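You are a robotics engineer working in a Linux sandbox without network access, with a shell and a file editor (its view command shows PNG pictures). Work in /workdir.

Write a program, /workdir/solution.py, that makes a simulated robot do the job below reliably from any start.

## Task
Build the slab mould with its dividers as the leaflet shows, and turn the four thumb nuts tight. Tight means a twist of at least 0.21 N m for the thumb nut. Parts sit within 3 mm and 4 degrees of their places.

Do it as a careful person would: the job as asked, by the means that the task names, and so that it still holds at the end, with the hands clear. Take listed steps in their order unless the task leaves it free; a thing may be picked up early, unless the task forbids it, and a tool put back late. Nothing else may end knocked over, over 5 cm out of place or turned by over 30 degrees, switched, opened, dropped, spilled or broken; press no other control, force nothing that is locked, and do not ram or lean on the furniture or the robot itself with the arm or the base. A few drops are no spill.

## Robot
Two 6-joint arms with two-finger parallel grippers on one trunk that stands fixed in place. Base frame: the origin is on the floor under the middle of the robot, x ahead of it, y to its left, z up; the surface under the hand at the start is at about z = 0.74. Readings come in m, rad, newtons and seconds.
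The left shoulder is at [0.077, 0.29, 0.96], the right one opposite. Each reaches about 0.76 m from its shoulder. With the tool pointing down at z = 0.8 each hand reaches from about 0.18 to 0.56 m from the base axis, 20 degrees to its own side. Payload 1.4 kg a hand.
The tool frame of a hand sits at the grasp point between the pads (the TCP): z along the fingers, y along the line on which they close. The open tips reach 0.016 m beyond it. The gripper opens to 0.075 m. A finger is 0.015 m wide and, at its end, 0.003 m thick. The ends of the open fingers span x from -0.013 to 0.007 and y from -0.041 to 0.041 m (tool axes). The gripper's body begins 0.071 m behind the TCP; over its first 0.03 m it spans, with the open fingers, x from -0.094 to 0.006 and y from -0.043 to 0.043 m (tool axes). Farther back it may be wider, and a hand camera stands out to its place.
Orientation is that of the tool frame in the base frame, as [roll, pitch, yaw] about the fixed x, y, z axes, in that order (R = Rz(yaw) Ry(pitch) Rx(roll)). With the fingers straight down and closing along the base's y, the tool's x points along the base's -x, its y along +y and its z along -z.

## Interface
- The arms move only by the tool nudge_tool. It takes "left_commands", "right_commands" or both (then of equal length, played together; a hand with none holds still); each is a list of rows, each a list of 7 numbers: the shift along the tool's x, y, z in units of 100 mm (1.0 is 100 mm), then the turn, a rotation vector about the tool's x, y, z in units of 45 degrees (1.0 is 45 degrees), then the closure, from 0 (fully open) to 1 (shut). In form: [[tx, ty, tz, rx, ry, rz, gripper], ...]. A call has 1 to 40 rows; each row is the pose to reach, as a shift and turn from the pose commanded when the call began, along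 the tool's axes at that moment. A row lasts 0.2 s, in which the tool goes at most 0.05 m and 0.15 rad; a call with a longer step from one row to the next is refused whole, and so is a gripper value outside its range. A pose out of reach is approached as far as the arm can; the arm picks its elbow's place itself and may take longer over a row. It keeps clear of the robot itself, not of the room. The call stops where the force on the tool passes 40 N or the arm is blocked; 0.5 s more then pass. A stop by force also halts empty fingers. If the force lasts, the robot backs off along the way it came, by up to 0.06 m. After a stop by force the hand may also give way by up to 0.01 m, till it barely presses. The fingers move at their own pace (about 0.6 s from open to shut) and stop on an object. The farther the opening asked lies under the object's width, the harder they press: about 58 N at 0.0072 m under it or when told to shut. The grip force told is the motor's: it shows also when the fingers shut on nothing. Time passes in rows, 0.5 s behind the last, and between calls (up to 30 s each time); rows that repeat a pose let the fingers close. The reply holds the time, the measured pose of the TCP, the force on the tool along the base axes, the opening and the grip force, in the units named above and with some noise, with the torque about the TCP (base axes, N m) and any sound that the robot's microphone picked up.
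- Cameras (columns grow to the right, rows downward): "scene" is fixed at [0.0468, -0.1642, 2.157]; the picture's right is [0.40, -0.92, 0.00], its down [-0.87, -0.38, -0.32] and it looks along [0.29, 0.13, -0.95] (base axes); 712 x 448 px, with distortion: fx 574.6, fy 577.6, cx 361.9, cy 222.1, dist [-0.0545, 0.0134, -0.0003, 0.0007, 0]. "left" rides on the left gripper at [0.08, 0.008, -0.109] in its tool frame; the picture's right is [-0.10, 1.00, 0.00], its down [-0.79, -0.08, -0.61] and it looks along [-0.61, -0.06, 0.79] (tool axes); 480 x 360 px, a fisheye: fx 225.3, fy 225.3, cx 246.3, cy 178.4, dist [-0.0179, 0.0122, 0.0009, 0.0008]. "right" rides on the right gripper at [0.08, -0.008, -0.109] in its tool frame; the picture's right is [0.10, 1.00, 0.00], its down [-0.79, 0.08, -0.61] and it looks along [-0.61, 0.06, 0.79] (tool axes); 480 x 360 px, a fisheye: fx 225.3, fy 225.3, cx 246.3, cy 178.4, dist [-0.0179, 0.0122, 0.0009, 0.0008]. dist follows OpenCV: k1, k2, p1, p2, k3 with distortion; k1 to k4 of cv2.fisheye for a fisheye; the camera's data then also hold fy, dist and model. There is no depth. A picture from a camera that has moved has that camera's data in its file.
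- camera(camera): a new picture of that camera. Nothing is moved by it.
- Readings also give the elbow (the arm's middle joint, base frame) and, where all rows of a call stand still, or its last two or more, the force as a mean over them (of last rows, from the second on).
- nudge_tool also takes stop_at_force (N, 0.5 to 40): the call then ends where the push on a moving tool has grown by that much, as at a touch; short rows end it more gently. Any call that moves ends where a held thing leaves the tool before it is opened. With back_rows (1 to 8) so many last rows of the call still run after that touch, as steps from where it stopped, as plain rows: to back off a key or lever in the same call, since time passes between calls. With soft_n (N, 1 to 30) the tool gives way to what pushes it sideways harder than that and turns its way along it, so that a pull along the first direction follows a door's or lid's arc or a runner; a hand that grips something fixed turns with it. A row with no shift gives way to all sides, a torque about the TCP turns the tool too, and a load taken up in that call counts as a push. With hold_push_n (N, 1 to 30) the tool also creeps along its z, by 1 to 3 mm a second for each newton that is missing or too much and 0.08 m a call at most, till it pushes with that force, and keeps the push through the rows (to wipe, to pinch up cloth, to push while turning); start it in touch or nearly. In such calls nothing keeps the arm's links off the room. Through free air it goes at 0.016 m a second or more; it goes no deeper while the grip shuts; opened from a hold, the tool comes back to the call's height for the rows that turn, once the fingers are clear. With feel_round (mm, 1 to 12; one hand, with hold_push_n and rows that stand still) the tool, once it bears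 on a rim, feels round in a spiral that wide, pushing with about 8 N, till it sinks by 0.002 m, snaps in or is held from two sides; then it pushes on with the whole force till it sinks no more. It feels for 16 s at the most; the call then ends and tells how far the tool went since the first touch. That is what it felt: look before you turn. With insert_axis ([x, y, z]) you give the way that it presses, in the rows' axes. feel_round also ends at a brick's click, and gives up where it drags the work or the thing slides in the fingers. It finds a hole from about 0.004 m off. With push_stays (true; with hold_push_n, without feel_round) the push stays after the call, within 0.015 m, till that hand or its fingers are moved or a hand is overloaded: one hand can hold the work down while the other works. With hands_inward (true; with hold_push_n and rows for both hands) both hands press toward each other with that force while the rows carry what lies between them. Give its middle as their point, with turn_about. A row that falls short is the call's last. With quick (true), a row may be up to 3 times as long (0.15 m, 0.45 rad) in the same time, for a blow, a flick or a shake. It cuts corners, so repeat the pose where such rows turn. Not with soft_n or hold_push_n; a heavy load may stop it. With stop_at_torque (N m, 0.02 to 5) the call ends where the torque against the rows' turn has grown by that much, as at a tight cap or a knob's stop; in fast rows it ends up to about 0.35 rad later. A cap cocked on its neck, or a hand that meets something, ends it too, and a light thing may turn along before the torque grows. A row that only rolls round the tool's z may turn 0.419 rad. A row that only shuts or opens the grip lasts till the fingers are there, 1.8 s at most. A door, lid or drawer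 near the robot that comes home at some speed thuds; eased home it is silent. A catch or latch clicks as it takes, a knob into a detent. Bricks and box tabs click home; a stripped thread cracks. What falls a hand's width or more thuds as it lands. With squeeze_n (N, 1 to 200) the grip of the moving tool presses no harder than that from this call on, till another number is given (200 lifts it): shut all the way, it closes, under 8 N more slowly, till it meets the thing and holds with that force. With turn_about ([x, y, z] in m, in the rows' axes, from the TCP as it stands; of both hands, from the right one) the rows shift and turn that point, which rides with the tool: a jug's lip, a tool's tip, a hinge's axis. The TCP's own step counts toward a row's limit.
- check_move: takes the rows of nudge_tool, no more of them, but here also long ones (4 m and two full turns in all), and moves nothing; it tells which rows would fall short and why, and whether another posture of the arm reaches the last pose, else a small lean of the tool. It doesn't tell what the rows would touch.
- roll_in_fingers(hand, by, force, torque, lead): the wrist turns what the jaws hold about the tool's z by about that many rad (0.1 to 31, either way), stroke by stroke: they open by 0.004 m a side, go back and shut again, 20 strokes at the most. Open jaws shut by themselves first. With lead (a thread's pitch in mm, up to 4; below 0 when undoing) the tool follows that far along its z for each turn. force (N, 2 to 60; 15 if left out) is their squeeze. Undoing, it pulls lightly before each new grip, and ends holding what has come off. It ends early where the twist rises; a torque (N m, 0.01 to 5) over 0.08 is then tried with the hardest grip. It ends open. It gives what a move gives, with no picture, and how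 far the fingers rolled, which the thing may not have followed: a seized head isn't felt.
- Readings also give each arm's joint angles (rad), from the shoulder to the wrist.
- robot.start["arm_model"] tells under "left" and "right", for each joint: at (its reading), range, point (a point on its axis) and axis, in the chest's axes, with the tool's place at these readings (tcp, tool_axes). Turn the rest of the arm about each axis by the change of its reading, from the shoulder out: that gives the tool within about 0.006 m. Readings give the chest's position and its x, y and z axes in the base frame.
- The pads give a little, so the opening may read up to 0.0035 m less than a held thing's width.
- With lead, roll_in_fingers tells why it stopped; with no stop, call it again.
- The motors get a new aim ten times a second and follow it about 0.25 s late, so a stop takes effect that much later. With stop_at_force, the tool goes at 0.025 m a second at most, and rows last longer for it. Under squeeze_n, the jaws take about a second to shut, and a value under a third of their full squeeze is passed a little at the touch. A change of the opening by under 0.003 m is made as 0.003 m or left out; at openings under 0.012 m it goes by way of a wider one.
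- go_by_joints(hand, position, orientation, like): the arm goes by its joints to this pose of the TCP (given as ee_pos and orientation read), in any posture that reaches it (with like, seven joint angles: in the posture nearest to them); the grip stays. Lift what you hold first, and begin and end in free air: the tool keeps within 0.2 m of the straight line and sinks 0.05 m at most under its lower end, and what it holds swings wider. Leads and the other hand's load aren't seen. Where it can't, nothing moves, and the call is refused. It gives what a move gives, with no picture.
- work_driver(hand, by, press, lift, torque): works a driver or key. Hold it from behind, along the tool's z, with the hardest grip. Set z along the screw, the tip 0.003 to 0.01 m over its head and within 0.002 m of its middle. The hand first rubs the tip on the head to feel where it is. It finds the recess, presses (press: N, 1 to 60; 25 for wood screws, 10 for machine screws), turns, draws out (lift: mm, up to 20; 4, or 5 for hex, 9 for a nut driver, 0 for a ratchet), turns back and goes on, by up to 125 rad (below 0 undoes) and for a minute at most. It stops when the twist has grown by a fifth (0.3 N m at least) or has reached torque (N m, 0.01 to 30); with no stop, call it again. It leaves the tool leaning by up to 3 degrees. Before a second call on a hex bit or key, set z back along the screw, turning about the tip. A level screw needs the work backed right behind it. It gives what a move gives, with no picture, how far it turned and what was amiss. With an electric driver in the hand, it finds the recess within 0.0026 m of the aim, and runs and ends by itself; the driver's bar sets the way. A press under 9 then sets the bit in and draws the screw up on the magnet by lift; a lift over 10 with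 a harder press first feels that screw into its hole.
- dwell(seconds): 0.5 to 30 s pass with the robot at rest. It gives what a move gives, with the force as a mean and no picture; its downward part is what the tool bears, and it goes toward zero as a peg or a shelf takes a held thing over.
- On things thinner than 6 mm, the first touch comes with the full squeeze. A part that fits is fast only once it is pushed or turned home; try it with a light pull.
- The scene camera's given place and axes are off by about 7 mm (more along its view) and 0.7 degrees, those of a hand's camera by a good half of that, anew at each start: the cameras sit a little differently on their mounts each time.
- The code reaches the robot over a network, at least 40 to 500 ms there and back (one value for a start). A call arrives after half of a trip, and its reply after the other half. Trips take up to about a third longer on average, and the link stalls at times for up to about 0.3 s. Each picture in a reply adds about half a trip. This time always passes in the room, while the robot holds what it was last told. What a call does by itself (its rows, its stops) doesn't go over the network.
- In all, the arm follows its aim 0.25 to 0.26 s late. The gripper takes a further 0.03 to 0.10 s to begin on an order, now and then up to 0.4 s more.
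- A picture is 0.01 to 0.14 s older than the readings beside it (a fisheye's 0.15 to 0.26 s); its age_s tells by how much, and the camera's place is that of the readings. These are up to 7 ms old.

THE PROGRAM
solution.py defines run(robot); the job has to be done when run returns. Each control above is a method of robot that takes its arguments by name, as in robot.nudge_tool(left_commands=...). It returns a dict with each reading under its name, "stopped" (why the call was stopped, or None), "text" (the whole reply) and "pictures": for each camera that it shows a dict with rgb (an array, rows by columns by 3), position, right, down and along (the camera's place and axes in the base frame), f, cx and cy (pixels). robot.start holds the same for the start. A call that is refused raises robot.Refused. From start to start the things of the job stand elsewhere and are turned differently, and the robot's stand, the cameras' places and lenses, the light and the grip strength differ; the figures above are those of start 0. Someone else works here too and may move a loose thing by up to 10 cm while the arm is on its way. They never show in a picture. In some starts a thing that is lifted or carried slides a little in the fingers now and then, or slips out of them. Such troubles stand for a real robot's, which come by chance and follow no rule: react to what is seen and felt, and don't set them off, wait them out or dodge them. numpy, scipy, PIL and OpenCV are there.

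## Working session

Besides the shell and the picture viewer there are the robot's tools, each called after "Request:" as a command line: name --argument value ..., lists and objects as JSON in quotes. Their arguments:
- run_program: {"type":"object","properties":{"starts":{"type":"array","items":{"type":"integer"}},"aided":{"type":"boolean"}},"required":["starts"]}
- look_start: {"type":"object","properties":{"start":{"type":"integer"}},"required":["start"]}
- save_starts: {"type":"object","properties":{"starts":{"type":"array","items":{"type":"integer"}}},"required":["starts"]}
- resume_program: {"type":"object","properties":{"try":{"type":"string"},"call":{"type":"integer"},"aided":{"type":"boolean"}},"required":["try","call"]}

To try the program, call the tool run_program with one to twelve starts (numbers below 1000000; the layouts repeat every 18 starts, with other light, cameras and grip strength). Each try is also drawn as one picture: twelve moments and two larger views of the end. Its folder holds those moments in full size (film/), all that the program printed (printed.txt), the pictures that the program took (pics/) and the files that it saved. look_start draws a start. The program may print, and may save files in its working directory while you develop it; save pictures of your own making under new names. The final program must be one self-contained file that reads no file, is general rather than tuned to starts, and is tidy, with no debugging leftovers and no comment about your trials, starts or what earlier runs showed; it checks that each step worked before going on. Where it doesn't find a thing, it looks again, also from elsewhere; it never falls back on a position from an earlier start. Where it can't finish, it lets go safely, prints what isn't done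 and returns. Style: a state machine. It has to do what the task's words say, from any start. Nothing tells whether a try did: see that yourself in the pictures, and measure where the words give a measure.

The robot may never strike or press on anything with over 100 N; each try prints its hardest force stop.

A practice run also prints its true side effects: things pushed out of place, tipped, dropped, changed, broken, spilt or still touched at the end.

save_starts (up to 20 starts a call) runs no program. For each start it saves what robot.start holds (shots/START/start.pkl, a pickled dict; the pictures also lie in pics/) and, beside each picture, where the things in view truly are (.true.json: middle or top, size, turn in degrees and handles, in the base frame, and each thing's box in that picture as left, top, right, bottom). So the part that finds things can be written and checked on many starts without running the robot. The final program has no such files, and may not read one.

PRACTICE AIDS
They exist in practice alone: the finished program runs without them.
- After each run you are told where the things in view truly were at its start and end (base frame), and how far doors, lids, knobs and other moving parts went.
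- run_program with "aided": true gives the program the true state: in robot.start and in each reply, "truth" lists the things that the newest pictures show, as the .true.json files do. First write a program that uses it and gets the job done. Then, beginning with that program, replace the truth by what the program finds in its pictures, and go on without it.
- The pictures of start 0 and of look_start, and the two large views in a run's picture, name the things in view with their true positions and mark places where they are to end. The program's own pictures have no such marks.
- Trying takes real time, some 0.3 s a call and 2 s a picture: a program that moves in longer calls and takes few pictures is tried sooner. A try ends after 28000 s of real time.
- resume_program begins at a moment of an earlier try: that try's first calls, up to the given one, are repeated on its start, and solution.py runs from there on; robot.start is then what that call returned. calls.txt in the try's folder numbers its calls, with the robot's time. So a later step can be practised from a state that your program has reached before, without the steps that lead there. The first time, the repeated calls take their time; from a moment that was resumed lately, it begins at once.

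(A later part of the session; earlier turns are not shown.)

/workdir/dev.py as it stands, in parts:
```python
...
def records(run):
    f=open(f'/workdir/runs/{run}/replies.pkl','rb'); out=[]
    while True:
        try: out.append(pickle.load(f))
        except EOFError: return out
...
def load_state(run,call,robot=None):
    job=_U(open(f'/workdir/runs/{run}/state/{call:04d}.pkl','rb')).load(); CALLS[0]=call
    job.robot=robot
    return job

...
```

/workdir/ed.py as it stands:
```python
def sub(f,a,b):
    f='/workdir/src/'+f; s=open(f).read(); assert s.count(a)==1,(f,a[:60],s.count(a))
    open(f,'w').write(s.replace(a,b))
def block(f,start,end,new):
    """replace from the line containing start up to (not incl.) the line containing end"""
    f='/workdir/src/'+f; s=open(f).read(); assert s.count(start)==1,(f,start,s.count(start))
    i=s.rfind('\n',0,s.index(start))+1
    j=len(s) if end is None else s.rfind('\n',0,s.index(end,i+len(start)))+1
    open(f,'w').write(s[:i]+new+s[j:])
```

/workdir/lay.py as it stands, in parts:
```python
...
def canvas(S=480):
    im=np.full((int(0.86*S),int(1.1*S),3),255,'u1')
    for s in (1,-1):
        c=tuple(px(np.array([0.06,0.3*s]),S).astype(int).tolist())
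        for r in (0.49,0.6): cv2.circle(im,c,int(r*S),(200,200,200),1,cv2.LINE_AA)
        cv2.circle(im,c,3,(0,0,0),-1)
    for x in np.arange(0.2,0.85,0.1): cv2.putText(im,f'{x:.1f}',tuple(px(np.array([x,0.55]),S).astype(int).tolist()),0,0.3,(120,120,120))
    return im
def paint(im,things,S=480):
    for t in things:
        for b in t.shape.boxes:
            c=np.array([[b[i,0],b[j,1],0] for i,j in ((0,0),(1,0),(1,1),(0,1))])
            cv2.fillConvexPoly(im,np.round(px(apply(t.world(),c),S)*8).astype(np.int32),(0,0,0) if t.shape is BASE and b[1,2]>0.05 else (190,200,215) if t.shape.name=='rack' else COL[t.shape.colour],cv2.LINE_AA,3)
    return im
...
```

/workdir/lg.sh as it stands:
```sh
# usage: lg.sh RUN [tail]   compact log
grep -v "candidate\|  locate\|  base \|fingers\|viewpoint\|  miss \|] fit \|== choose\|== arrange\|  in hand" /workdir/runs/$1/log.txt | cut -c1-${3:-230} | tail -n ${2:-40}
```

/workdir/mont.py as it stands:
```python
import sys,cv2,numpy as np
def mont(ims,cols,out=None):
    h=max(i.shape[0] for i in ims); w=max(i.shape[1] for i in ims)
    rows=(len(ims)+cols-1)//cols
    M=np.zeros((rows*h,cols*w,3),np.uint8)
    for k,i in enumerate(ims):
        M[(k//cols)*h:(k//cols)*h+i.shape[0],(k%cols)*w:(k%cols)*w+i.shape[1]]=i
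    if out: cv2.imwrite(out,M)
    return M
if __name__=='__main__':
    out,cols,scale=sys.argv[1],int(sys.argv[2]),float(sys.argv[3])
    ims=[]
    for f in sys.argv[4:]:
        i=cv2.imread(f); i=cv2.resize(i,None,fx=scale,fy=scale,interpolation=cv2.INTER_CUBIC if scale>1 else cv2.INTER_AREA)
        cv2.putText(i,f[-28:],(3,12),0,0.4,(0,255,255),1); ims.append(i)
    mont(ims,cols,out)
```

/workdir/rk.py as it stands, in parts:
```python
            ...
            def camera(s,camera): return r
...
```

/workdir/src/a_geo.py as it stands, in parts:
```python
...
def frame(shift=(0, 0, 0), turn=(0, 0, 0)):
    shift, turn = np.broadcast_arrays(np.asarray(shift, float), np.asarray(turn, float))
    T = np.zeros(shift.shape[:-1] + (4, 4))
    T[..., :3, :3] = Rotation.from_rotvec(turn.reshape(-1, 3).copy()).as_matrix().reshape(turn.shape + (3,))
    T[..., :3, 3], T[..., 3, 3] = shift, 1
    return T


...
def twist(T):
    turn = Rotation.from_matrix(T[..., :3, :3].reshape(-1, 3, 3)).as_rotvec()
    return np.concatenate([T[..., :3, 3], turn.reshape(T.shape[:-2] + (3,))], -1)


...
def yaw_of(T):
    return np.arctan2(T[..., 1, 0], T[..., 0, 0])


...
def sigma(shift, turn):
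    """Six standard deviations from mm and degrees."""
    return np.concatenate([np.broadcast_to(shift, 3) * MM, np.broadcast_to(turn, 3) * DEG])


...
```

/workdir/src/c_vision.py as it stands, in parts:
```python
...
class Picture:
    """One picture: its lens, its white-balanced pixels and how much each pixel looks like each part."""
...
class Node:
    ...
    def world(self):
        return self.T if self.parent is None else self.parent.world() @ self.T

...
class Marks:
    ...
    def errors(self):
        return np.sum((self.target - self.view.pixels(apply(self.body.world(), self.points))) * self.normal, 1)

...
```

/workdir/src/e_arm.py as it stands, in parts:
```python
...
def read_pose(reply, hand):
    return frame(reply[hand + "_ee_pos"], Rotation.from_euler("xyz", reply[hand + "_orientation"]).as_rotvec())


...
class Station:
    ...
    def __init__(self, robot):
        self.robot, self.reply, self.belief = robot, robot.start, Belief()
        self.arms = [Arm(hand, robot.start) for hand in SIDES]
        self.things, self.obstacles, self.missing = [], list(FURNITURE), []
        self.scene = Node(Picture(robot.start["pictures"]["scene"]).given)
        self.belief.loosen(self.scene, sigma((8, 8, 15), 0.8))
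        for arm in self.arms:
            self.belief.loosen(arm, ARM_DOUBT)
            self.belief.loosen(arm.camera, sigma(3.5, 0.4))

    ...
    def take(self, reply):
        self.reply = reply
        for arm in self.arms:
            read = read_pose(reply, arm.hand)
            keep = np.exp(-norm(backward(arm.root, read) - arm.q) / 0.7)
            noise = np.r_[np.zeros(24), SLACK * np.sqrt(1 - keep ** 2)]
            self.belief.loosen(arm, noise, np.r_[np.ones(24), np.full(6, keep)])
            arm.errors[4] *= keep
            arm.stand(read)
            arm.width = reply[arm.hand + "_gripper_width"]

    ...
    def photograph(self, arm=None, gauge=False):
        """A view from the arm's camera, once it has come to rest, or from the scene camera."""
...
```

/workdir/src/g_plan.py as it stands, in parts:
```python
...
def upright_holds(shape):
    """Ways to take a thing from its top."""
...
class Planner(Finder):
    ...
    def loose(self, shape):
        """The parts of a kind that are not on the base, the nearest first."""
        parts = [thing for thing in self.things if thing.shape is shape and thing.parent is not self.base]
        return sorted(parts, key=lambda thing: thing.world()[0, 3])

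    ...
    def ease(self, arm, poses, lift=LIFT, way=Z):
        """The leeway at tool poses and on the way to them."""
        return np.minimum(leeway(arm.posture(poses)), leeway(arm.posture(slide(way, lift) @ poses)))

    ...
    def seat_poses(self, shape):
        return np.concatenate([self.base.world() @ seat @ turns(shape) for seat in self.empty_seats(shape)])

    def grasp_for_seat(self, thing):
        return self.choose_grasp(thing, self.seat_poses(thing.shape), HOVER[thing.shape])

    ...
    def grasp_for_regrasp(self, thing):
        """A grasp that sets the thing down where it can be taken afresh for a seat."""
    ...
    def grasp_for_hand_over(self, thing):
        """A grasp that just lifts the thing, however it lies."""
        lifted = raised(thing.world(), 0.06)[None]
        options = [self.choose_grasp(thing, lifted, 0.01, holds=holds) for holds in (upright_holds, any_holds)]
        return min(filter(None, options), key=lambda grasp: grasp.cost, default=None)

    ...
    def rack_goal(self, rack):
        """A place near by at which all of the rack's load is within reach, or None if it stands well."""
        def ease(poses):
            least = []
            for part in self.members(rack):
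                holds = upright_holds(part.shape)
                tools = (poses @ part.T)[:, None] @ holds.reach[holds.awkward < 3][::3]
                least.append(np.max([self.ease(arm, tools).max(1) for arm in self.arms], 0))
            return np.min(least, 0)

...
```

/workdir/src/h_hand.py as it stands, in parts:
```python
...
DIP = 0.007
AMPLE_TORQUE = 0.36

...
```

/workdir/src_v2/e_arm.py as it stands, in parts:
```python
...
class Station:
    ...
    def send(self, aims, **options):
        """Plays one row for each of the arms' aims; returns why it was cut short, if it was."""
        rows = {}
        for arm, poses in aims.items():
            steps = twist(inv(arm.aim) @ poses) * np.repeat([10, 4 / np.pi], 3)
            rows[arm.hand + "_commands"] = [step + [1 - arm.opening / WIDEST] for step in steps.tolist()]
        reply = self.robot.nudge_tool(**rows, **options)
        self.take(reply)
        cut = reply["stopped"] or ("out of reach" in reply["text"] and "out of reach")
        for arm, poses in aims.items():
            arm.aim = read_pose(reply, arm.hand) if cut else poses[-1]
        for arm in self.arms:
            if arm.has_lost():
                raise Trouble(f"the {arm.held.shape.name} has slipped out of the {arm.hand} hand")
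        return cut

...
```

```bash
cd /workdir && bash lg.sh 016_start15 2000 170 | grep -v "still moving\|== carry\|== check\|== plan\|== pick\|nudge_tool\|stroke\|tighten\|over " | sed -n '28,170p'
```

```text
[119] threaded 0.7 [ 0.2  0.2  0.7  0.1 -0.1  0. ] [ 0.4 -1.1 -1.8] [-0.5, -0.4, -1.6]
[121] lowered 0.3 [ 0.4  0.5  0.3  0.2 -0.1 -0.1] [ 0.2 -0.5 -2.1] [-0.4, 0.9, 0.4]
[126]   poor [('rack', 0.3)]
[126] checked end wall True [ 0.3 -0.1  0.1  0.3 -0.1 -0. ]
[126] == find t 212.2
[133] grasp end wall [0.674 0.132 0.74 ] left cost 7.2 along 17 tilt 25 lean 32 to [ 0.442 -0.103  0.756] False
[135]   poor [('base', 1.0)]
[140] gripped [22.5]
[142]   poor [('rack', 1.0)]
[142] == put_down t 252.4
[150] grasp end wall [ 0.443 -0.102  0.757] right cost 0.6 along -1 tilt 5 lean 0 to [ 0.463 -0.191  0.756] True
[160] gripped [22.6]
[163] == fit t 284.3
[172] threaded 0.8 [ 0.1 -0.5  0.8 -0.   0.   0. ] [ 0.8 -0.  -0.7] [0.1, -0.7, -0.9]
[174] lowered -0.0 [-0.  -0.4 -0.   0.2  0.2 -0.1] [-0.   0.3 -2. ] [0.4, 0.4, 2.9]
[179]   poor [('clamp bar', 1.0)]
[179] checked end wall True [ 0.5 -0.2  0.1 -0.3  0.1 -0.1]
[179] grasp side wall [ 0.463 -0.415  0.746] right cost 0.5 along -1 tilt 10 lean 0 to [ 0.39  -0.081  0.756] True
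[188] gripped [7.3]
[191] == fit t 330.1
[209] pushed [ 2.8 -0.3 -0.1 -0.1  0.1  0.2] [-0.2  0.6 -0.5] [-0.3, -1.2, -1.3]
[212] slotted [-0.   1.2 -2.6  0.3  0.7  0.1] [0.2 2.7 1.5] [1.1, 1.6, -0.1]
[214] lowered 1.1 [ 0.9 -0.2  1.1 -0.2 -0.  -0. ] [-1.3 -1.8 -2.1] [0.2, 0.3, 0.0]
[220] checked side wall True [ 0.2  1.1 -0.1  0.4 -0.2 -0. ]
[220] grasp side wall [ 0.507 -0.402  0.746] right cost 1.7 along -10 tilt 15 lean 0 to [ 0.538 -0.082  0.756] True
[229] gripped [7.3]
[232] == fit t 402.5
[249] pushed [-0.9  0.9 -1.4 -0.   1.   0.1] [ 3.3 11.  -3.8] [-4.1, -9.2, 6.5]
[253] slotted [-4.3 -0.6  7.6  0.3  1.7 -0. ] [ 1.8 15.4 -3.5] [-2.6, -0.3, -0.1]
[271] pushed [-1.3  0.2  0.4  0.1 -0.4  0.1] [ 5.3  7.7 -1.1] [1.1, 2.5, -2.1]
[275] slotted [-0.5 -0.5  4.  -0.  -0.5  0.3] [ 3.7  9.6 -5.1] [0.2, 1.3, 0.0]
[277] lowered 6.7 [ 2.1  2.1  6.7 -0.1 -2.   0.5] [  3.6   1.  -16.3] [-1.2, -0.3, 8.9]
[282] lowered 5.3 [ 1.4  1.3  5.3  0.1 -0.3  0.4] [  3.2   0.1 -12.9] [-0.3, 4.9, 3.4]
[287] lowered 6.4 [ 2.   1.9  6.4  0.7 -1.1  0.3] [  3.7  -0.5 -12.9] [-2.9, 5.2, 3.9]
[290]   poor [('base', 0.86), ('end wall', 0.9)]
[308] pushed [ 0.8  0.8 -0.9  0.3  0.6 -0.1] [ 4.7 19.5 -1. ] [-2.8, -4.0, 0.5]
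[312]   poor [('base', 0.83)]
[312] slotted [-3.9 -3.   2.4  0.1  3.5 -0.7] [ 2.9 20.  -1.3] [0.8, -2.5, 5.0]
[314] TROUBLE fit the side wall does not go in 
[317] == pass_on t 504.7
[323]   poor [('side wall', 1.0)]
[325] gripped [7.2]
[329] == pass_on t 535.0
[337] gripped [7.2]
[339] TROUBLE pass_on the left arm has no free way 
[340] == fit t 557.4
[340] TROUBLE fit the right arm has no free way 
[341] == fit t 559.4
[341] TROUBLE fit the right arm has no free way 
[342] == fit t 561.5
[342] TROUBLE fit the right arm has no free way 
[343] == fit t 563.6
[343] TROUBLE fit the right arm has no free way 
[344] == fit t 565.6
[347] TROUBLE fit the left arm has no free way 
[348] == fit t 581.3
[350] TROUBLE fit the left arm has no free way 
[351] == fit t 593.0
[353] TROUBLE fit the left arm has no free way 
[354] == fit t 604.5
[356] TROUBLE fit the left arm has no free way 
[357] == fit t 616.4
[374] pushed [2.6 0.6 1.2 0.3 0.3 0.3] [ 6.  14.8 -0.8] [-4.4, -0.4, -1.4]
[378] slotted [ 1.5 -0.8 -2.6  0.1 -0.2 -0.2] [ 4.  15.8  1.1] [1.2, -0.4, -0.8]
[380] lowered 1.3 [-1.8  1.6  1.3  0.  -0.2  0.1] [ 3.3  6.4 -9.2] [0.3, 3.1, 1.3]
[386] checked side wall True [ 0.1  0.  -0.2  0.2 -0.1  0.1]
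[386] grasp long divider [ 0.552 -0.394  0.746] right cost 1.1 along -1 tilt 5 lean 0 to [ 0.44  -0.085  0.756] True
[395] gripped [3.2]
[398] == fit t 670.1
[415] pushed [ 1.2  0.6  1.   0.3  0.5 -0.1] [ 1.3  6.5 -2.2] [0.3, 0.2, -0.1]
[419] slotted [ 0.9 -0.6  2.3  0.5  0.7  0.3] [ 2.3  8.7 -4.5] [-0.3, 0.8, 0.6]
[421] lowered 1.7 [0.3 0.8 1.7 0.5 0.6 0.2] [-2.3  0.6 -5. ] [1.6, 3.9, 1.6]
[430] checked long divider True [ 0.1 -1.2 -0.2 -0.5 -0.2  0.1]
[430] grasp long divider [ 0.597 -0.387  0.746] right cost 2.9 along -11 tilt 20 lean 0 to [ 0.489 -0.087  0.756] True
[440] gripped [3.2]
[443] == fit t 725.2
[448]   poor [('base', 0.78)]
[453]   poor [('base', 0.88)]
[460] pushed [ 6.9 -0.   1.7 -0.4 -1.1  0. ] [  2.6  -0.1 -13.2] [1.7, 0.1, 5.0]
[464]   poor [('base', 0.87)]
[464] slotted [ 5.6 -3.   5.4  0.2 -2.3 -0.1] [ -1.    0.1 -16.7] [-0.3, 1.0, 5.7]
[470]   poor [('base', 0.82)]
[475]   poor [('base', 0.86)]
[482] pushed [-2.6  0.9 -0.4  0.3 -0.   0.1] [ 6.5 10.5 -3.8] [1.0, 1.3, -0.6]
[486]   poor [('base', 0.86)]
[486] slotted [-2.2 -0.   0.6 -0.  -0.4  0.2] [ 5.8 12.8 -4.4] [-1.8, 0.6, 0.5]
[488] lowered 0.2 [-3.4  2.1  0.2  0.3  0.4  0.1] [ 4.5  5.7 -9.1] [-1.9, 1.2, 0.6]
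[494]   poor [('base', 0.71)]
[494] checked long divider True [-0.1  0.7  0.   0.6  0.2  0.1]
[494] grasp short divider [0.477 0.174 0.746] left cost 1.1 along -8 tilt 25 lean 0 to [ 0.466 -0.026  0.756] True
[500] gripped [3.2]
[502]   poor [('base', 1.0)]
[502] == fit t 799.7
[519] pushed [ 2.5  0.6 -1.1  0.1  0.3 -0.3] [ 2.6 -1.5  2.2] [-0.6, -0.4, 0.1]
[522] slotted [ 0.6  1.3 -0.8  0.1  0.2  0.1] [ 2.7 -2.2  2.8] [1.9, -2.1, 0.2]
[524] lowered -1.2 [-0.3  0.7 -1.2 -0.2  0.3  0.1] [-0.7 -1.  -2.1] [-1.8, 1.4, 1.5]
[529] checked short divider True [-0.2 -0.   0.7 -0.1 -0.  -0. ]
[529] grasp short divider [0.47  0.134 0.746] left cost 1.5 along -9 tilt 30 lean 0 to [ 0.466 -0.066  0.756] True
[531]   poor [('base', 1.0)]
[533]   poor [('base', 1.0), ('side wall', 1.0)]
[535] gripped [3.1]
[537]   poor [('base', 1.0)]
[537] == fit t 850.2
[552] pushed [ 2.2  0.3 -2.3  0.1  0.2 -0.2] [ 2.  -0.2  1.6] [2.2, -2.4, -0.6]
[555] slotted [ 0.2  1.3 -1.3 -0.   0.6 -0.1] [ 2.4 -1.5  2.9] [1.3, -1.5, -0.2]
[557] lowered -0.6 [-1.9  0.1 -0.6 -0.3  0.4 -0.1] [ 0.3 -0.4 -2.5] [0.1, 0.2, 1.5]
[562] checked short divider True [-0.1 -0.   0.1 -0.2 -0.2 -0.1]
[562] grasp short divider [0.463 0.094 0.746] right cost 2.2 along -4 tilt 40 lean 0 to [ 0.465 -0.106  0.756] True
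[565]   poor [('base', 1.0)]
[567]   poor [('base', 1.0)]
[569] gripped [3.1]
[571]   poor [('base', 1.0)]
[571] == fit t 903.7
[586] pushed [ 1.1 -0.7 -2.6 -0.   0.4  0.3] [ 9.9 14.6  0.5] [-2.6, -0.6, 0.0]
[589] slotted [ 0.   1.5 -0.5  0.1  0.7  0.1] [ 9.6 13.9  1.8] [0.4, 0.2, 0.1]
[591] lowered 22.0 [-0.5 -9.4 22.  -1.1 -0.2 -0. ] [ 1.5 11.5  2. ] [0.4, -0.1, 2.0]
[595] lowered 22.6 [  1.4 -11.6  22.6  -0.9  -1.   -0.1] [-1.   3.4 -0.4] [-0.7, 1.2, 1.1]
[599] lowered 22.0 [  0.8 -11.   22.   -0.7  -0.3   0.1] [ 0.   0.7 -0.1] [-2.9, 1.2, 6.0]
[617] pushed [-1.6  0.2  0.5  0.2 -0.7 -0.3] [-2.3  2.7  2.1] [1.1, 0.3, -1.2]
[620]   poor [('clamp bar', 1.0)]
[620] slotted [-2.3  1.5  3.2  0.1  0.2  0.2] [-2.4  2.4  0.6] [-0.7, -0.9, -0.1]
[622] lowered -0.1 [-0.1 -1.1 -0.1 -0.1  0.1  0.2] [0.3 4.1 0.2] [-2.3, -0.8, 7.7]
[627]   poor [('clamp bar', 1.0)]
[627] checked short divider True [ 0.1  0.2  0.9  0.2 -0.3  0.7]
[627] grasp short divider [0.483 0.213 0.746] left cost 3.8 along -49 tilt 45 lean 0 to [ 0.465 -0.146  0.756] True
[629]   poor [('side wall', 1.0), ('long divider', 1.0), ('long divider', 1.0), ('short divider', 1.0), ('short divider', 1.0), ('short divider', 1.0)]
[631]   poor [('side wall', 1.0), ('long divider', 1.0), ('long divider', 1.0), ('short divider', 1.0), ('short divider', 1.0)]
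[633] gripped [3.1]
[635]   poor [('side wall', 1.0), ('short divider', 1.0), ('short divider', 1.0)]
[635] == fit t 986.8
[653] pushed [ 4.  -1.   3.   0.2 -0.3 -0.2] [-0.7  0.2 -5.3] [-3.2, 1.0, 5.1]
[657] slotted [-1.1  0.8 -3.1  0.3  0.2 -0. ] [ 0.8 -1.8 -1.6] [-0.1, -0.8, -0.1]
[659] lowered 1.0 [-1.7  0.9  1.   0.4  0.3  0.2] [ 0.9 -1.6 -1. ] [-0.4, -0.7, -0.1]
[665] checked short divider True [-0.9  1.1  0.3  0.1 -0.3  0.3]
[665] == fetch t 1028.2
[673] == find t 1048.7
[675]   poor [('long divider', 1.0)]
[680] grasp clamp bar [ 0.63  -0.108  0.74 ] right cost 5.1 along -26 tilt 45 lean 0 to [ 0.392 -0.084  0.801] True
[683]   poor [('base', 1.0), ('side wall', 1.0), ('long divider', 1.0), ('long divider', 1.0), ('rack', 1.0), ('short divider', 1.0), ('end wall', 1.0)]
[686]   poor [('base', 1.0), ('side wall', 1.0), ('long divider', 1.0), ('long divider', 1.0), ('rack', 1.0), ('short divider', 1.0), ('end wall', 1.0)]
[690] gripped [16.8]
[693]   poor [('base', 1.0), ('side wall', 1.0)]
[693] == fit t 1088.2
```

```bash
cd /workdir && export OMP_NUM_THREADS=1 OPENBLAS_NUM_THREADS=1; cat > t24.py <<'EOF'
from dev import *
rec=records(sys.argv[1])
st=rec[0][2]
print(rec[2][0],rec[2][2].keys())
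def given(d): return frame(d['position'],Rotation.from_matrix(np.stack([d['right'],d['down'],d['along']],1)).as_rotvec())
for h in SIDES:
    print(h,'start mount',(twist(inv(read_pose(st,h))@given(st['pictures'][h]))/sigma(1,1)).round(2))
    last=None
    for i,(n,kw,r) in enumerate(rec[:int(sys.argv[2])]):
        if n=='nudge_tool': last=r; li=i
        if n=='camera' and kw['camera']==h and last:
            print(i,i-li,(twist(inv(read_pose(last,h))@given(r['pictures'][h]))/sigma(1,1)).round(2), (twist(inv(read_pose(r,h))@given(r['pictures'][h]))/sigma(1,1)).round(2) if h+'_ee_pos' in r else '', r.get('t'), last['t'])
EOF
python3 t24.py 016_start5 130
```

```text
camera dict_keys(['stopped', 'text', 'taken', 'truth', 'pictures'])
left start mount [  79.73    8.11 -108.15  -28.47  -31.39   91.71]
2 1 [  80.45    8.25 -108.45  -28.48  -31.48   91.75]  None 2.2
4 1 [  80.6     8.2  -108.27  -28.48  -31.4    91.71]  None 5.0
6 1 [  80.21    7.9  -108.53  -28.54  -31.35   91.72]  None 7.9
15 1 [  80.13    7.81 -108.38  -28.47  -31.28   91.68]  None 36.0
17 1 [  80.      8.04 -108.2   -28.44  -31.33   91.74]  None 37.9
21 1 [  79.98    7.94 -108.47  -28.44  -31.36   91.72]  None 42.8
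23 1 [  79.94    8.08 -108.45  -28.5   -31.3    91.72]  None 46.7
29 1 [  80.24    7.97 -108.26  -28.56  -31.38   91.71]  None 53.4
70 1 [  80.21    8.02 -108.27  -28.47  -31.4    91.71]  None 106.3
72 1 [  80.06    8.09 -108.11  -28.47  -31.41   91.65]  None 108.2
86 1 [  80.04    8.1  -108.7   -28.47  -31.41   91.68]  None 128.2
104 1 [  80.49    7.78 -108.35  -28.54  -31.26   91.72]  None 152.9
106 1 [  80.78    8.01 -108.36  -28.5   -31.32   91.7 ]  None 154.7
112 1 [  80.26    7.73 -108.42  -28.38  -31.32   91.65]  None 160.9
115 1 [  80.61    8.21 -108.39  -28.47  -31.34   91.72]  None 170.5
119 1 [  80.85    8.08 -108.19  -28.53  -31.41   91.77]  None 173.0
right start mount [  81.62   -8.45 -108.86  -30.54  -27.79   81.04]
8 1 [  81.71   -7.98 -109.25  -30.62  -27.71   81.09]  None 10.2
10 1 [  81.61   -8.39 -109.38  -30.64  -27.75   81.07]  None 13.0
12 1 [  81.63   -8.47 -108.8   -30.56  -27.75   80.98]  None 15.9
32 1 [  81.94   -8.42 -109.18  -30.61  -27.74   80.99]  None 61.0
34 1 [  81.52   -8.35 -109.16  -30.62  -27.73   81.  ]  None 62.7
39 1 [  81.39   -8.57 -109.26  -30.75  -27.69   81.05]  None 69.1
41 1 [  81.06   -9.46 -109.01  -30.64  -27.73   80.99]  None 72.2
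47 1 [  81.42   -9.26 -109.09  -30.72  -27.75   81.03]  None 78.9
49 1 [  81.07   -9.06 -108.93  -30.58  -27.69   81.04]  None 81.7
51 1 [  81.36   -8.72 -108.84  -30.6   -27.73   81.03]  None 83.5
57 1 [  81.49   -9.11 -108.84  -30.64  -27.64   81.07]  None 90.5
59 1 [  81.01   -6.36 -108.78  -30.57  -27.76   81.01]  None 95.4
60 2 [  81.01   -6.36 -108.78  -30.57  -27.76   81.01]  None 95.4
67 1 [  80.68   -6.   -109.19  -30.53  -27.67   81.04]  None 103.0
68 2 [  80.5    -6.22 -109.77  -30.53  -27.73   81.03]  None 103.0
75 1 [  81.54   -7.7  -109.44  -30.64  -27.6    81.  ]  None 113.6
77 1 [  81.61   -7.36 -109.47  -30.57  -27.67   81.03]  None 115.6
87 2 [  81.96   -7.54 -109.58  -30.53  -27.77   81.02]  None 128.2
89 1 [  80.88   -6.61 -109.03  -30.56  -27.68   81.02]  None 133.7
91 1 [  80.98   -6.22 -108.97  -30.6   -27.79   81.06]  None 135.6
92 2 [  81.     -6.22 -108.87  -30.6   -27.79   81.06]  None 135.6
102 1 [  81.39   -6.61 -109.06  -30.57  -27.72   81.06]  None 147.8
116 2 [  82.03   -7.99 -109.93  -30.73  -27.64   81.08]  None 170.5
120 2 [  81.99   -7.9  -109.91  -30.63  -27.71   81.05]  None 173.0
```

```bash
cd /workdir && export OMP_NUM_THREADS=1 OPENBLAS_NUM_THREADS=1; cat > t24.py <<'EOF'
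from dev import *
def given(d): return frame(d['position'],Rotation.from_matrix(np.stack([d['right'],d['down'],d['along']],1)).as_rotvec())
for run in sys.argv[1:]:
  rec=records(run)
  for h in SIDES:
    last=None; R=[];M=[];t=[];Q=[];E=[]
    for i,(n,kw,r) in enumerate(rec):
        if n=='nudge_tool': last=r; li=i
        if n=='camera' and kw['camera']==h and last:
            T=read_pose(last,h); R.append(T[:3,:3]); M.append(twist(inv(T)@given(r['pictures'][h]))/sigma(1,1)); t.append(last['t'])
            q=np.array(last[h+'_joint angles']); Q.append(q); E.append(T[:3,3])
    R=np.array(R);M=np.array(M)
    A=np.concatenate([np.tile(np.eye(3),(len(R),1,1)),R.transpose(0,2,1)],2).reshape(-1,6)
    x,*_=np.linalg.lstsq(A,M[:,:3].ravel(),rcond=None); res=(A@x-M[:,:3].ravel()).reshape(-1,3)
    print(run,h,len(R),'std',M.std(0).round(2),'fit',x.round(2),'res',res.std(0).round(2),np.abs(res).max(0).round(1))
EOF
python3 t24.py 016_start5 016_start0 016_start2 016_start15; grep -n "def photograph" -A14 src_v2/e_arm.py
```

```text
016_start5 left 32 std [0.26 0.26 0.15 0.04 0.06 0.04] fit [  80.12    7.87 -109.32    0.12    0.09   -0.98] res [0.16 0.16 0.14] [0.3 0.3 0.4]
016_start5 right 48 std [0.99 1.   0.39 0.06 0.05 0.04] fit [  80.07   -7.85 -109.35   -1.57   -0.59   -0.62] res [0.24 0.14 0.2 ] [0.7 0.4 0.9]
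016_start0 left 102 std [0.26 0.28 0.25 0.05 0.04 0.04] fit [  80.1     7.87 -109.37   -0.11   -0.01   -0.79] res [0.18 0.17 0.18] [0.6 0.5 0.7]
016_start0 right 128 std [0.96 0.8  0.52 0.04 0.05 0.03] fit [  80.16   -7.81 -109.25    0.86   -0.95   -0.38] res [0.2  0.18 0.18] [0.6 0.4 0.6]
016_start2 left 62 std [0.4  0.58 0.33 0.08 0.06 0.05] fit [  80.03    7.87 -109.34   -0.17    0.1    -0.95] res [0.16 0.22 0.18] [0.4 0.7 0.5]
016_start2 right 88 std [0.86 0.59 0.66 0.07 0.07 0.04] fit [  80.16   -7.85 -109.43    0.37   -1.43   -0.61] res [0.19 0.18 0.2 ] [0.6 0.6 0.6]
016_start15 left 111 std [0.39 0.54 0.3  0.07 0.06 0.04] fit [  80.09    7.85 -109.38   -0.1     0.12   -0.98] res [0.17 0.17 0.17] [0.5 0.5 0.5]
016_start15 right 242 std [1.25 0.74 0.55 0.08 0.05 0.05] fit [  80.11   -7.86 -109.31    0.44   -1.42   -0.51] res [0.18 0.18 0.16] [0.5 0.6 0.8]
270:    def photograph(self, arm=None, gauge=False):
271-        """A view from the arm's camera, or from the scene camera."""
272-        name = arm.hand if arm else "scene"
273-        picture = Picture(self.robot.camera(camera=name)["pictures"][name], arm.white if arm else None)
274-        if arm:
275-            arm.stand(picture.given @ inv(arm.mount))
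276-            arm.white = picture.white if arm.white is None else arm.white
277-        if gauge:
278-            self.gauge_camera(arm, picture)
279-        pieces = [piece for each in self.arms for piece in each.pieces(each is arm)]
280-        return View(picture, arm.camera if arm else self.scene, pieces)
281-
282-    def presence(self, thing, views):
283-        """How far the views show the thing's colour where it should be, from 0 to 1; 1 if they show too little."""
284-        points, likes = apply(thing.world(), thing.shape.core), []
```

```bash
cd /workdir && export OMP_NUM_THREADS=1 OPENBLAS_NUM_THREADS=1; cat tt.py t22.py; sed -n '/^\[232\]/,/^\[314\]/p' runs/016_start15/log.txt | cut -c1-170 | grep -v nudge_tool | head -60; python3 t22.py 016_start15 236 254
```

```text
# usage: tt.py RUN name from to : truth of things by name, and arm readings
import sys
from dev import *
run,name,a,b=sys.argv[1],sys.argv[2],int(sys.argv[3]),int(sys.argv[4])
R=records(run)
for i in range(a,min(b+1,len(R))):
    n,kw,r=R[i]
    s=f'{i} {n[:5]} '
    if n=='camera':
        c=kw['camera']; s+=c+' '
        if c!='scene': s+=str(np.round(r['pictures'][c]['position'],4))
    else:
        for h in SIDES:
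            if h+'_commands' in kw: s+=f"{h} n={len(kw[h+'_commands'])} t={r['t']} {r[h+'_ee_pos']} F{r[h+'_wrist_force']} w{r[h+'_gripper_width']} q{np.round(backward(frame((0.06,0.3*SIDES[h],0.96)),read_pose(r,h)),2)} "
    s+=' '.join(f"{t['centre']}/{t['yaw']}/{t['tilt']}" for t in r.get('truth',[]) if name in t['name']) if n=='camera' else ''
    print(s)
import sys
from dev import *
run,c0,c1=sys.argv[1],int(sys.argv[2]),int(sys.argv[3])
job=load_state(run,c0); R=records(run)
aim={a.hand:a.aim for a in job.arms}; root={a.hand:a.root for a in job.arms}
print({a.hand:(a.errors[1]/DEG).round(1) for a in job.arms},{a.hand:(a.errors[2]/DEG).round(2) for a in job.arms})
for i in range(c0+1,c1+1):
    n,kw,r=R[i]
    if n=='camera':
        c=kw['camera']
        if c!='scene':
            a=[a for a in job.arms if a.hand==c][0]; T=Picture(r['pictures'][c]).given@inv(a.mount); print(i,'cam',c,T[:3,3].round(4),backward(root[c],T).round(3))
        continue
    for h in SIDES:
        if h+'_commands' in kw:
            rows=np.array(kw[h+'_commands'])[:,:6]/np.repeat([10,4/np.pi],3)
            P=aim[h]@untwist(rows)
            if len(sys.argv)>4:
                for p in P: print('      ',p[:3,3].round(4),backward(root[h],p).round(3))
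            aim[h]=P[-1]
            print(i,h,'aim',aim[h][:3,3].round(4),backward(root[h],aim[h]).round(3),'read',r[h+'_ee_pos'],backward(root[h],read_pose(r,h)).round(3),r[h+'_joint angles'],r['t'])
[232] fit 2.4 rack:0.56/106 side :1.00/51
[232] == carry t 402.5
[232] == fit t 402.5
[233] viewpoint left 1.73 [-0.86  0.5   1.73  0.17  0.24  1.54]
[235]   still moving [-1.3  2.1 -0.2 -0.1 -0.1 -0. ]
[237] fit 3.1 base:0.50/223 side :0.79/148 side :0.96/167 thumb:0.75/10
[237]     miss [ 2.  -5.7 29.5] [ 2.1  5.8 29.7] [  5. -12.  20. -13.   4.  10.]
[238]     miss [-2.1  1.   1.8] [2.3 1.  2.1] [ 3.  0.  3. -7.  1.  8.]
[240]   still moving [-0.9  2.5 -0.4 -0.1 -0.1  0. ]
[242] fit 2.5 base:0.54/218 side :0.77/153 side :0.95/150 thumb:0.00/3
[242]     miss [3.  0.3 1.7] [3.1 2.1 8.8] [  5. -14.  30. -19.   1.  11.]
[243]     miss [-2.   1.7 -0.4] [2.3 1.9 1.3] [ 4. -7. 13. -9. -8. 11.]
[244]     miss [-0.9  0.2 -1.2] [1.1 0.3 1.4] [  3.  -1.  -3.   2. -10.   9.]
[246]     miss [-1.  -4.6  4.2] [1.5 5.  5.6] [  8.   6.   1.  -8. -26.   6.]
[247]     miss [-0.8 -3.9  1.3] [1.3 4.2 2.6] [ 12.   3.  15. -31. -17.  13.]
[248]     miss [-1.1 -3.9 -1.3] [1.3 4.4 3. ] [ 14.   6.  11. -36.  -2.  18.]
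[249] pushed [-0.9  0.9 -1.4 -0.   1.   0.1] [ 3.3 11.  -3.8] [-4.1, -9.2, 6.5]
[251]   still moving [-1.   2.8 -0.3 -0.2  0.  -0. ]
[253] fit 2.8 base:0.54/153 side :0.76/156 side :0.93/141 thumb:0.08/2 thumb:0.00/10
[253] slotted [-4.3 -0.6  7.6  0.3  1.7 -0. ] [ 1.8 15.4 -3.5] [-2.6, -0.3, -0.1]
[256] viewpoint left 2.79 [-0.86  0.5   1.73  0.17  0.24  1.54]
[257]   still moving [-1.1  2.3 -0.1 -0.1 -0.1  0.1]
[259] fit 3.2 base:0.65/226 side :0.95/171 thumb:0.75/9
[259]     miss [ -1.3 -11.8  33.4] [ 1.6 12.4 36. ] [ 19.   1.  19. -38.  21.  20.]
[260]     miss [-3.6  0.2  1.2] [4.6 0.3 1.4] [ 17.  12.   3. -39.  22.  27.]
[262]   still moving [-1.   2.2 -0.3 -0.  -0.1 -0. ]
[264] fit 1.3 base:0.65/217 side :0.65/150 side :0.97/152 thumb:0.25/3 thumb:0.75/12
[264]     miss [ 2.5 -2.1  0.1] [2.7 4.  7.4] [ 20.  -2.  26. -48.  23.  33.]
[265]     miss [-2.8  0.6 -1.2] [3.8 0.7 1.4] [ 18.   9.  -0. -36.  20.  23.]
[266]     miss [0.7 1.8 1.5] [1.1 1.9 1.7] [ 15.  11.   1. -34.  19.  16.]
[268]     miss [-1.9  4.8 -0.1] [2.2 4.9 0.2] [ 18.  14.  -8. -38.  15.  21.]
[269]     miss [-0.1  2.2 -1.7] [0.2 2.4 2.4] [ 16.   9.  -8. -33.   8.  19.]
[270]     miss [-0.   1.8  0.2] [0.1 2.1 1.1] [ 15.   6.  -4. -34.  -1.  18.]
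[271] pushed [-1.3  0.2  0.4  0.1 -0.4  0.1] [ 5.3  7.7 -1.1] [1.1, 2.5, -2.1]
[273]   still moving [-1.4  2.4 -0.1 -0.1 -0.1  0. ]
[275] fit 4.5 base:0.52/152 side :0.76/160 side :0.98/137
[275] slotted [-0.5 -0.5  4.  -0.  -0.5  0.3] [ 3.7  9.6 -5.1] [0.2, 1.3, 0.0]
[277] lowered 6.7 [ 2.1  2.1  6.7 -0.1 -2.   0.5] [  3.6   1.  -16.3] [-1.2, -0.3, 8.9]
[278]   still moving [-1.   2.2 -0.1 -0.  -0.  -0. ]
[280] fit 5.7 base:0.58/148 side :0.86/132
[282] lowered 5.3 [ 1.4  1.3  5.3  0.1 -0.3  0.4] [  3.2   0.1 -12.9] [-0.3, 4.9, 3.4]
[283]   still moving [-1.2  2.3 -0.4 -0.1 -0.1  0. ]
[285] fit 5.1 base:0.60/148 side :0.97/133
[287] lowered 6.4 [ 2.   1.9  6.4  0.7 -1.1  0.3] [  3.7  -0.5 -12.9] [-2.9, 5.2, 3.9]
[288]   still moving [-0.9  2.4 -0.2 -0.  -0.1  0. ]
[290] fit 2.7 base:0.26/149 side :0.96/134 end w:0.12/190
[290]   poor [('base', 0.86), ('end wall', 0.9)]
[290] fit 1.6 side :0.96/134
[293] viewpoint left 2.79 [-0.86  0.5   1.73  0.17  0.24  1.54]
[294]   still moving [-1.2  2.4  0.  -0.  -0.1  0. ]
[296] fit 6.0 base:0.46/224 side :0.96/166
[296]     miss [ -0.3 -15.4  32.7] [ 1.5 16.1 35.8] [ 20.  -8.  38. -55.  19.  26.]
[297]     miss [-4.7 -0.3 -0.2] [5.5 0.4 0.7] [ 17.  15.  -2. -39.  24.  30.]
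[299]   still moving [-1.4  1.6  0.4 -0.  -0.1  0.1]
[301] fit 4.7 base:0.48/217 side :0.77/142
[301]     miss [ 0.9 -0.9 -5.2] [1.2 1.7 8.3] [ 21.  -2.  16. -46.  24.  32.]
[302]     miss [-2.   2.9 -0.3] [2.5 3.2 1.6] [ 18.   7.  -7. -30.  11.  25.]
[303]     miss [1.1 1.3 3.4] [1.4 1.3 3.5] [ 15.  10.   0. -35.  14.  20.]
[305]     miss [ 0.6 -5.7  0.9] [0.8 5.8 1.2] [ 18.  12.  -3. -36.  21.  21.]
[306]     miss [-0.4 -2.4  0.2] [1.  2.6 0.6] [ 21.  15.  -6. -39.  25.  30.]Traceback (most recent call last):
  File "/workdir/t22.py", line 4, in <module>
    job=load_state(run,c0); R=records(run)
  File "/workdir/dev.py", line 67, in load_state
    job=_U(open(f'/workdir/runs/{run}/state/{call:04d}.pkl','rb')).load(); CALLS[0]=call
           ~~~~^^^^^^^^^^^^^^^^^^^^^^^^^^^^^^^^^^^^^^^^^^^^^^^^^^
FileNotFoundError: [Errno 2] No such file or directory: '/workdir/runs/016_start15/state/0236.pkl'
```

```bash
cd /workdir && export OMP_NUM_THREADS=1 OPENBLAS_NUM_THREADS=1; python3 - <<'EOF'
from dev import *
import collections,re
C=collections.Counter()
for run in ['016_start15','016_start0','016_start2','016_start5']:
    R=records(run)
    for i,(n,kw,r) in enumerate(R):
        if n=='nudge_tool':
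            tail=r['text'].split('chest axes')[1].split('\n')[1:]
            if tail: C[re.sub(r'[-\d.]+','#',' | '.join(tail))]+=1
for k,v in C.items(): print(v,k)
R=records('016_start15')
for i in range(243,260):
    n,kw,r=R[i]
    if n=='nudge_tool': print(i,{k:(v if 'commands' not in k else (len(v),np.round(v[-1],3))) for k,v in kw.items()},r['right_ee_pos'],r['right_wrist_force'],r['stopped'])
EOF
python3 t22.py 016_start15 232 260 | grep right | cut -c1-190
```

```text
9 stopped in row # (right hand): the force on the tool changed by as much as was asked; the commanded pose now lies on the row's line, as far along as the tool got
6 stopped in row # (right hand): the torque grew by the amount asked; the commanded pose is now the measured one
7 stopped in row # (left hand): the torque grew by the amount asked; the commanded pose is now the measured one
3 stopped in row # (left hand): the force on the tool changed by as much as was asked; the commanded pose now lies on the row's line, as far along as the tool got
243 {'right_commands': (1, array([-0.001, -0.028,  0.013,  0.002, -0.088,  0.001,  1.   ])), 'stop_at_force': 16} [0.5412, -0.0902, 0.8433] [-1.9, -0.5, -1.0] None
244 {'right_commands': (1, array([-0.014,  0.019, -0.008, -0.005, -0.011,  0.002,  1.   ])), 'stop_at_force': 16} [0.5422, -0.0916, 0.8426] [-2.0, -0.7, -1.2] None
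245 {'right_commands': (1, array([ 0.   ,  0.009, -0.012,  0.   , -0.002, -0.002,  1.   ])), 'stop_at_force': 16} [0.5438, -0.0919, 0.8453] [-2.8, -0.9, -0.6] None
246 {'right_commands': (5, array([-0.019, -0.007,  0.113,  0.005, -0.002, -0.003,  1.   ])), 'stop_at_force': 9} [0.5422, -0.0916, 0.8379] [1.1, -4.8, 5.0] None
247 {'right_commands': (1, array([ 0.04 ,  0.009,  0.047, -0.01 , -0.017, -0.006,  1.   ])), 'stop_at_force': 16} [0.5424, -0.0906, 0.8353] [-2.9, -6.9, 7.3] None
248 {'right_commands': (1, array([ 0.035,  0.006,  0.02 , -0.009,  0.015,  0.002,  1.   ])), 'stop_at_force': 16} [0.5421, -0.0906, 0.8327] [0.2, -8.7, 9.8] None
249 {'right_commands': (1, array([ 0.039,  0.01 , -0.005, -0.003,  0.021,  0.002,  1.   ])), 'stop_at_force': 16} [0.5422, -0.0903, 0.8326] [-4.1, -9.2, 6.5] None
250 {'right_commands': (7, array([-0.02 ,  0.007,  0.077,  0.002,  0.109,  0.002,  1.   ])), 'stop_at_force': 9} [0.5408, -0.0936, 0.8322] [-2.6, -0.3, -0.1] stopped in row 4 (right hand): the force on the tool changed by as much as was asked; the commanded pose now lies on the row's line, as far along as the tool got
254 {'right_commands': (3, array([-0.146, -0.018, -0.064,  0.027, -0.039, -0.002,  1.   ]))} [0.5407, -0.1001, 0.836] [0.6, 3.0, -0.4] None
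255 {'right_commands': (4, array([ 0.06 , -0.004, -0.382,  0.   , -0.   ,  0.   ,  1.   ]))} [0.5399, -0.1044, 0.8728] [-0.9, -0.2, -0.8] None
256 {'right_commands': (9, array([ 0.037, -0.008, -0.03 , -0.008,  0.039, -0.   ,  1.   ]))} [0.5399, -0.1043, 0.8779] [-1.7, 0.3, -1.0] None
{'left': array([ 0.6,  0.1, -0.2,  1.2, -1.8,  0.2]), 'right': array([ 0.1, -0.9,  0.8, -0.8,  1. , -0.2])} {'left': array([ 0.  ,  0.05,  0.01,  0.29, -0.33,  0.  ]), 'right': array([ 0.  ,
233 right aim [ 0.5437 -0.0949  0.8752] [0.243 0.993 0.6   1.486 0.253 1.835] read [0.5429, -0.0967, 0.8743] [0.241 0.995 0.599 1.492 0.249 1.828] [0.241, 0.993, 0.0, 0.843, 1.25, 1.321, 1.8
235 cam right [ 0.5451 -0.0979  0.874 ] [0.238 1.005 0.58  1.499 0.249 1.825]
236 cam right [ 0.5451 -0.0979  0.874 ] [0.238 1.005 0.58  1.499 0.249 1.825]
238 right aim [ 0.5416 -0.0891  0.8457] [0.256 1.002 0.7   1.374 0.25  1.849] read [0.5412, -0.0912, 0.8463] [0.252 1.001 0.698 1.381 0.249 1.841] [0.251, 1.002, 0.0, 0.939, 1.14, 1.321, 1.8
239 right aim [ 0.5437 -0.0901  0.844 ] [0.254 1.013 0.685 1.379 0.247 1.848] read [0.5436, -0.091, 0.8447] [0.252 1.017 0.675 1.389 0.248 1.838] [0.251, 1.016, 0.0, 0.916, 1.147, 1.323, 1.8
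240 cam right [ 0.546  -0.0921  0.8449] [0.249 1.027 0.654 1.398 0.246 1.837]
241 cam right [ 0.546 -0.092  0.845] [0.249 1.027 0.654 1.398 0.246 1.837]
243 right aim [ 0.5409 -0.0898  0.8427] [0.276 1.02  0.655 1.418 0.18  1.867] read [0.5412, -0.0902, 0.8433] [0.272 1.027 0.642 1.427 0.189 1.855] [0.272, 1.028, 0.0, 0.88, 1.189, 1.382, 1.8
244 right aim [ 0.5428 -0.0914  0.8433] [0.275 1.026 0.638 1.428 0.171 1.867] read [0.5422, -0.0916, 0.8426] [0.271 1.028 0.641 1.426 0.181 1.858] [0.272, 1.028, 0.0, 0.881, 1.185, 1.391, 1.
245 right aim [ 0.5437 -0.0916  0.8445] [0.274 1.032 0.623 1.438 0.17  1.865] read [0.5438, -0.0919, 0.8453] [0.27  1.029 0.628 1.434 0.18  1.859] [0.271, 1.03, 0.0, 0.867, 1.194, 1.391, 1.8
246 right aim [ 0.543  -0.0915  0.833 ] [0.275 1.042 0.647 1.407 0.169 1.862] read [0.5422, -0.0916, 0.8379] [0.267 1.036 0.647 1.416 0.195 1.857] [0.267, 1.038, 0.0, 0.883, 1.178, 1.377, 1.
247 right aim [ 0.544  -0.0867  0.829 ] [0.288 1.053 0.639 1.399 0.153 1.871] read [0.5424, -0.0906, 0.8353] [0.276 1.05  0.624 1.43  0.17  1.858] [0.276, 1.052, 0.0, 0.86, 1.192, 1.401, 1.8
248 right aim [ 0.5446 -0.0829  0.8276] [0.292 1.05  0.655 1.376 0.162 1.879] read [0.5421, -0.0906, 0.8327] [0.279 1.044 0.643 1.412 0.164 1.861] [0.279, 1.045, 0.0, 0.883, 1.171, 1.407, 1.
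249 right aim [ 0.5456 -0.0792  0.8288] [0.294 1.052 0.651 1.37  0.177 1.884] read [0.5422, -0.0903, 0.8326] [0.28  1.043 0.646 1.409 0.162 1.862] [0.279, 1.045, 0.0, 0.881, 1.171, 1.408, 1.
250 right aim [ 0.5464 -0.0797  0.8209] [0.268 1.041 0.732 1.281 0.262 1.864] read [0.5408, -0.0936, 0.8322] [0.276 1.043 0.645 1.421 0.156 1.859] [0.276, 1.044, 0.0, 0.885, 1.178, 1.414, 1.
251 cam right [ 0.5435 -0.0947  0.8323] [0.273 1.054 0.624 1.428 0.155 1.856]
252 cam right [ 0.5436 -0.0947  0.8323] [0.273 1.054 0.624 1.428 0.155 1.856]
254 right aim [ 0.5443 -0.0955  0.823 ] [0.245 1.043 0.708 1.338 0.24  1.832] read [0.5407, -0.1001, 0.836] [0.261 1.042 0.634 1.442 0.163 1.837] [0.262, 1.042, 0.0, 0.873, 1.201, 1.408, 1.8
255 right aim [ 0.5443 -0.0989  0.8615] [0.239 1.011 0.615 1.465 0.24  1.825] read [0.5399, -0.1044, 0.8728] [0.26  1.042 0.481 1.608 0.143 1.838] [0.26, 1.044, 0.0, 0.717, 1.37, 1.426, 1.83
256 right aim [ 0.5436 -0.0961  0.8654] [0.236 0.99  0.649 1.437 0.268 1.826] read [0.5399, -0.1043, 0.8779] [0.254 1.006 0.535 1.571 0.164 1.837] [0.253, 1.004, 0.0, 0.778, 1.328, 1.408, 1.
257 cam right [ 0.5422 -0.1054  0.8778] [0.251 1.017 0.514 1.579 0.162 1.836]
258 cam right [ 0.5423 -0.1054  0.8778] [0.251 1.018 0.513 1.58  0.162 1.836]
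260 right aim [ 0.544  -0.0817  0.8331] [0.257 1.017 0.738 1.301 0.289 1.85 ] read [0.5402, -0.0932, 0.8454] [0.269 1.017 0.651 1.429 0.182 1.845] [0.269, 1.018, 0.0, 0.89, 1.189, 1.389, 1.8
```

```bash
cd /workdir && export OMP_NUM_THREADS=1 OPENBLAS_NUM_THREADS=1; python3 - <<'EOF'
from ed import *
block('e_arm.py','    def photograph(self, arm=None, gauge=False):','        if gauge:','''    def photograph(self, arm=None, gauge=False):
        """A view from the arm's camera, or from the scene camera."""
        name = arm.hand if arm else "scene"
        picture = Picture(self.robot.camera(camera=name)["pictures"][name], arm.white if arm else None)
        if arm and arm.white is None:
            arm.white = picture.white
''')
block('e_arm.py','''            read = read_pose(reply, arm.hand)
            if cut and "row's line" in cut:''','        for arm in self.arms:','''            arm.aim = read_pose(reply, arm.hand) if cut else poses[-1]
''')
sub('h_hand.py','AMPLE_TORQUE = 0.36','AMPLE_TORQUE = 0.45')
EOF
sed -n '/def send/,/def follow/p' src/e_arm.py
cat > t25.py <<'EOF'
from dev import *
from lay import *
job=load_state(sys.argv[1],int(sys.argv[2]))
print({a.hand:(a.errors[0]/sigma(1,1)).round(1) for a in job.arms},{a.hand:(a.errors[1]/DEG).round(1) for a in job.arms},{a.hand:(a.errors[2]/DEG).round(2) for a in job.arms},{a.hand:(a.errors[3]/sigma(1,1)).round(1) for a in job.arms},sep='\n')
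im=paint(paint(canvas(),job.obstacles[3:]),sorted(job.things,key=lambda t:t.world()[2,3])); cv2.imwrite('v/a.png',cv2.resize(im,None,fx=2,fy=2))
shape=job.due()
for p in job.loose(shape):
    h=upright_holds(shape); T=p.world(); seats=job.seat_poses(shape)
    print(shape.name,T[:3,3].round(3),round(yaw_of(T)/DEG))
    for a in job.arms:
        s=job.ease(a,T@h.reach); e=job.ease(a,seats[:,None]@h.hold,HOVER[shape]).max(0); m=np.minimum(s,e)
        k=m.argmax(); print(a.hand,'take',s.max().round(2),(s>LEEWAY).sum(),'place',e.max().round(2),'both',m.max().round(2),(m>LEEWAY).sum(),h.awkward[k].round(1))
    g=job.grasp_for_seat(p); print('direct',g and g.cost)
    g=job.grasp_for_regrasp(p); print('regrasp',g and g.cost)
    g=job.grasp_for_hand_over(p); print('lift',g and g.cost)
for r in job.things:
    if r.shape in RACK_LOADS: g=job.rack_goal(r); print('rack',r.T[:2,3].round(3),round(yaw_of(r.T)/DEG),g is not None and (g[:2,3].round(3),round(yaw_of(g)/DEG)))
EOF
python3 t25.py 016_start5 222; cp v/a.png v/b.png;  python3 t25.py 016_start2 264; python3 mont.py v/c.png 2 0.7 v/b.png v/a.png
```

```text
    def send(self, aims, **options):
        """Plays one row for each of the arms' aims; returns why it was cut short, if it was."""
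        rows = {}
        for arm, poses in aims.items():
            steps = twist(inv(arm.aim) @ poses) * np.repeat([10, 4 / np.pi], 3)
            rows[arm.hand + "_commands"] = [step + [1 - arm.opening / WIDEST] for step in steps.tolist()]
        reply = self.robot.nudge_tool(**rows, **options)
        self.take(reply)
        cut = reply["stopped"] or ("out of reach" in reply["text"] and "out of reach")
        for arm, poses in aims.items():
            arm.aim = read_pose(reply, arm.hand) if cut else poses[-1]
        for arm in self.arms:
            if arm.has_lost():
                raise Trouble(f"the {arm.held.shape.name} has slipped out of the {arm.hand} hand")
        return cut

    def follow(self, paths, stride=STRIDE, turn=TURN_STRIDE, rest=1, **options):
{'left': array([ 0.3, -1.1, -1.6, -0. , -1.3, -0.1]), 'right': array([ 5.7,  0.7, -3. , -0.1, -0.9, -0. ])}
{'left': array([-0.8,  0.5,  0. ,  0.7,  1.6,  3.9]), 'right': array([-1. , -0.2,  0. ,  2.1,  2.6, -0.8])}
{'left': array([ 0.  ,  0.04, -0.03,  0.22, -0.69,  0.  ]), 'right': array([ 0.  ,  0.06,  0.04,  0.36, -0.75,  0.  ])}
{'left': array([ 0.3,  0.8, -1.8, -0.1, -0.5,  0.3]), 'right': array([ 1.3, -0.5, -1.4, -0. , -0.1, -0. ])}
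side wall [ 0.539 -0.187  0.746] -106
left take -0.63 0 place 0.69 both -0.63 0 7.1
right take 0.93 338 place 0.65 both 0.65 59 7.1
direct None
regrasp None
lift 0.7742973746421813
rack [ 0.561 -0.194] -106 (array([ 0.561, -0.194]), -110)
rack [0.464 0.354] -166 False
{'left': array([ 5.5, -2.1, -2.8,  0.1, -0.9,  0.1]), 'right': array([-3.3,  1.6, -0.4,  0.1, -1.4,  0.1])}
{'left': array([1. , 0.3, 0.1, 2.1, 0.1, 0.5]), 'right': array([ 1. , -0.2,  0.9, -2.8, -0.1, -1.6])}
{'left': array([ 0.  ,  0.03,  0.05,  0.26, -0.64,  0.  ]), 'right': array([ 0.  ,  0.07, -0.03,  0.41, -0.54,  0.  ])}
{'left': array([ 0.5,  0.6, -1.8,  0.2, -0.1, -0. ]), 'right': array([-0.2, -1.4, -0.8, -0. , -0.3, -0. ])}
rack [ 0.587 -0.283] -121 (array([ 0.571, -0.273]), -121)
rack [0.371 0.262] 176 False
```

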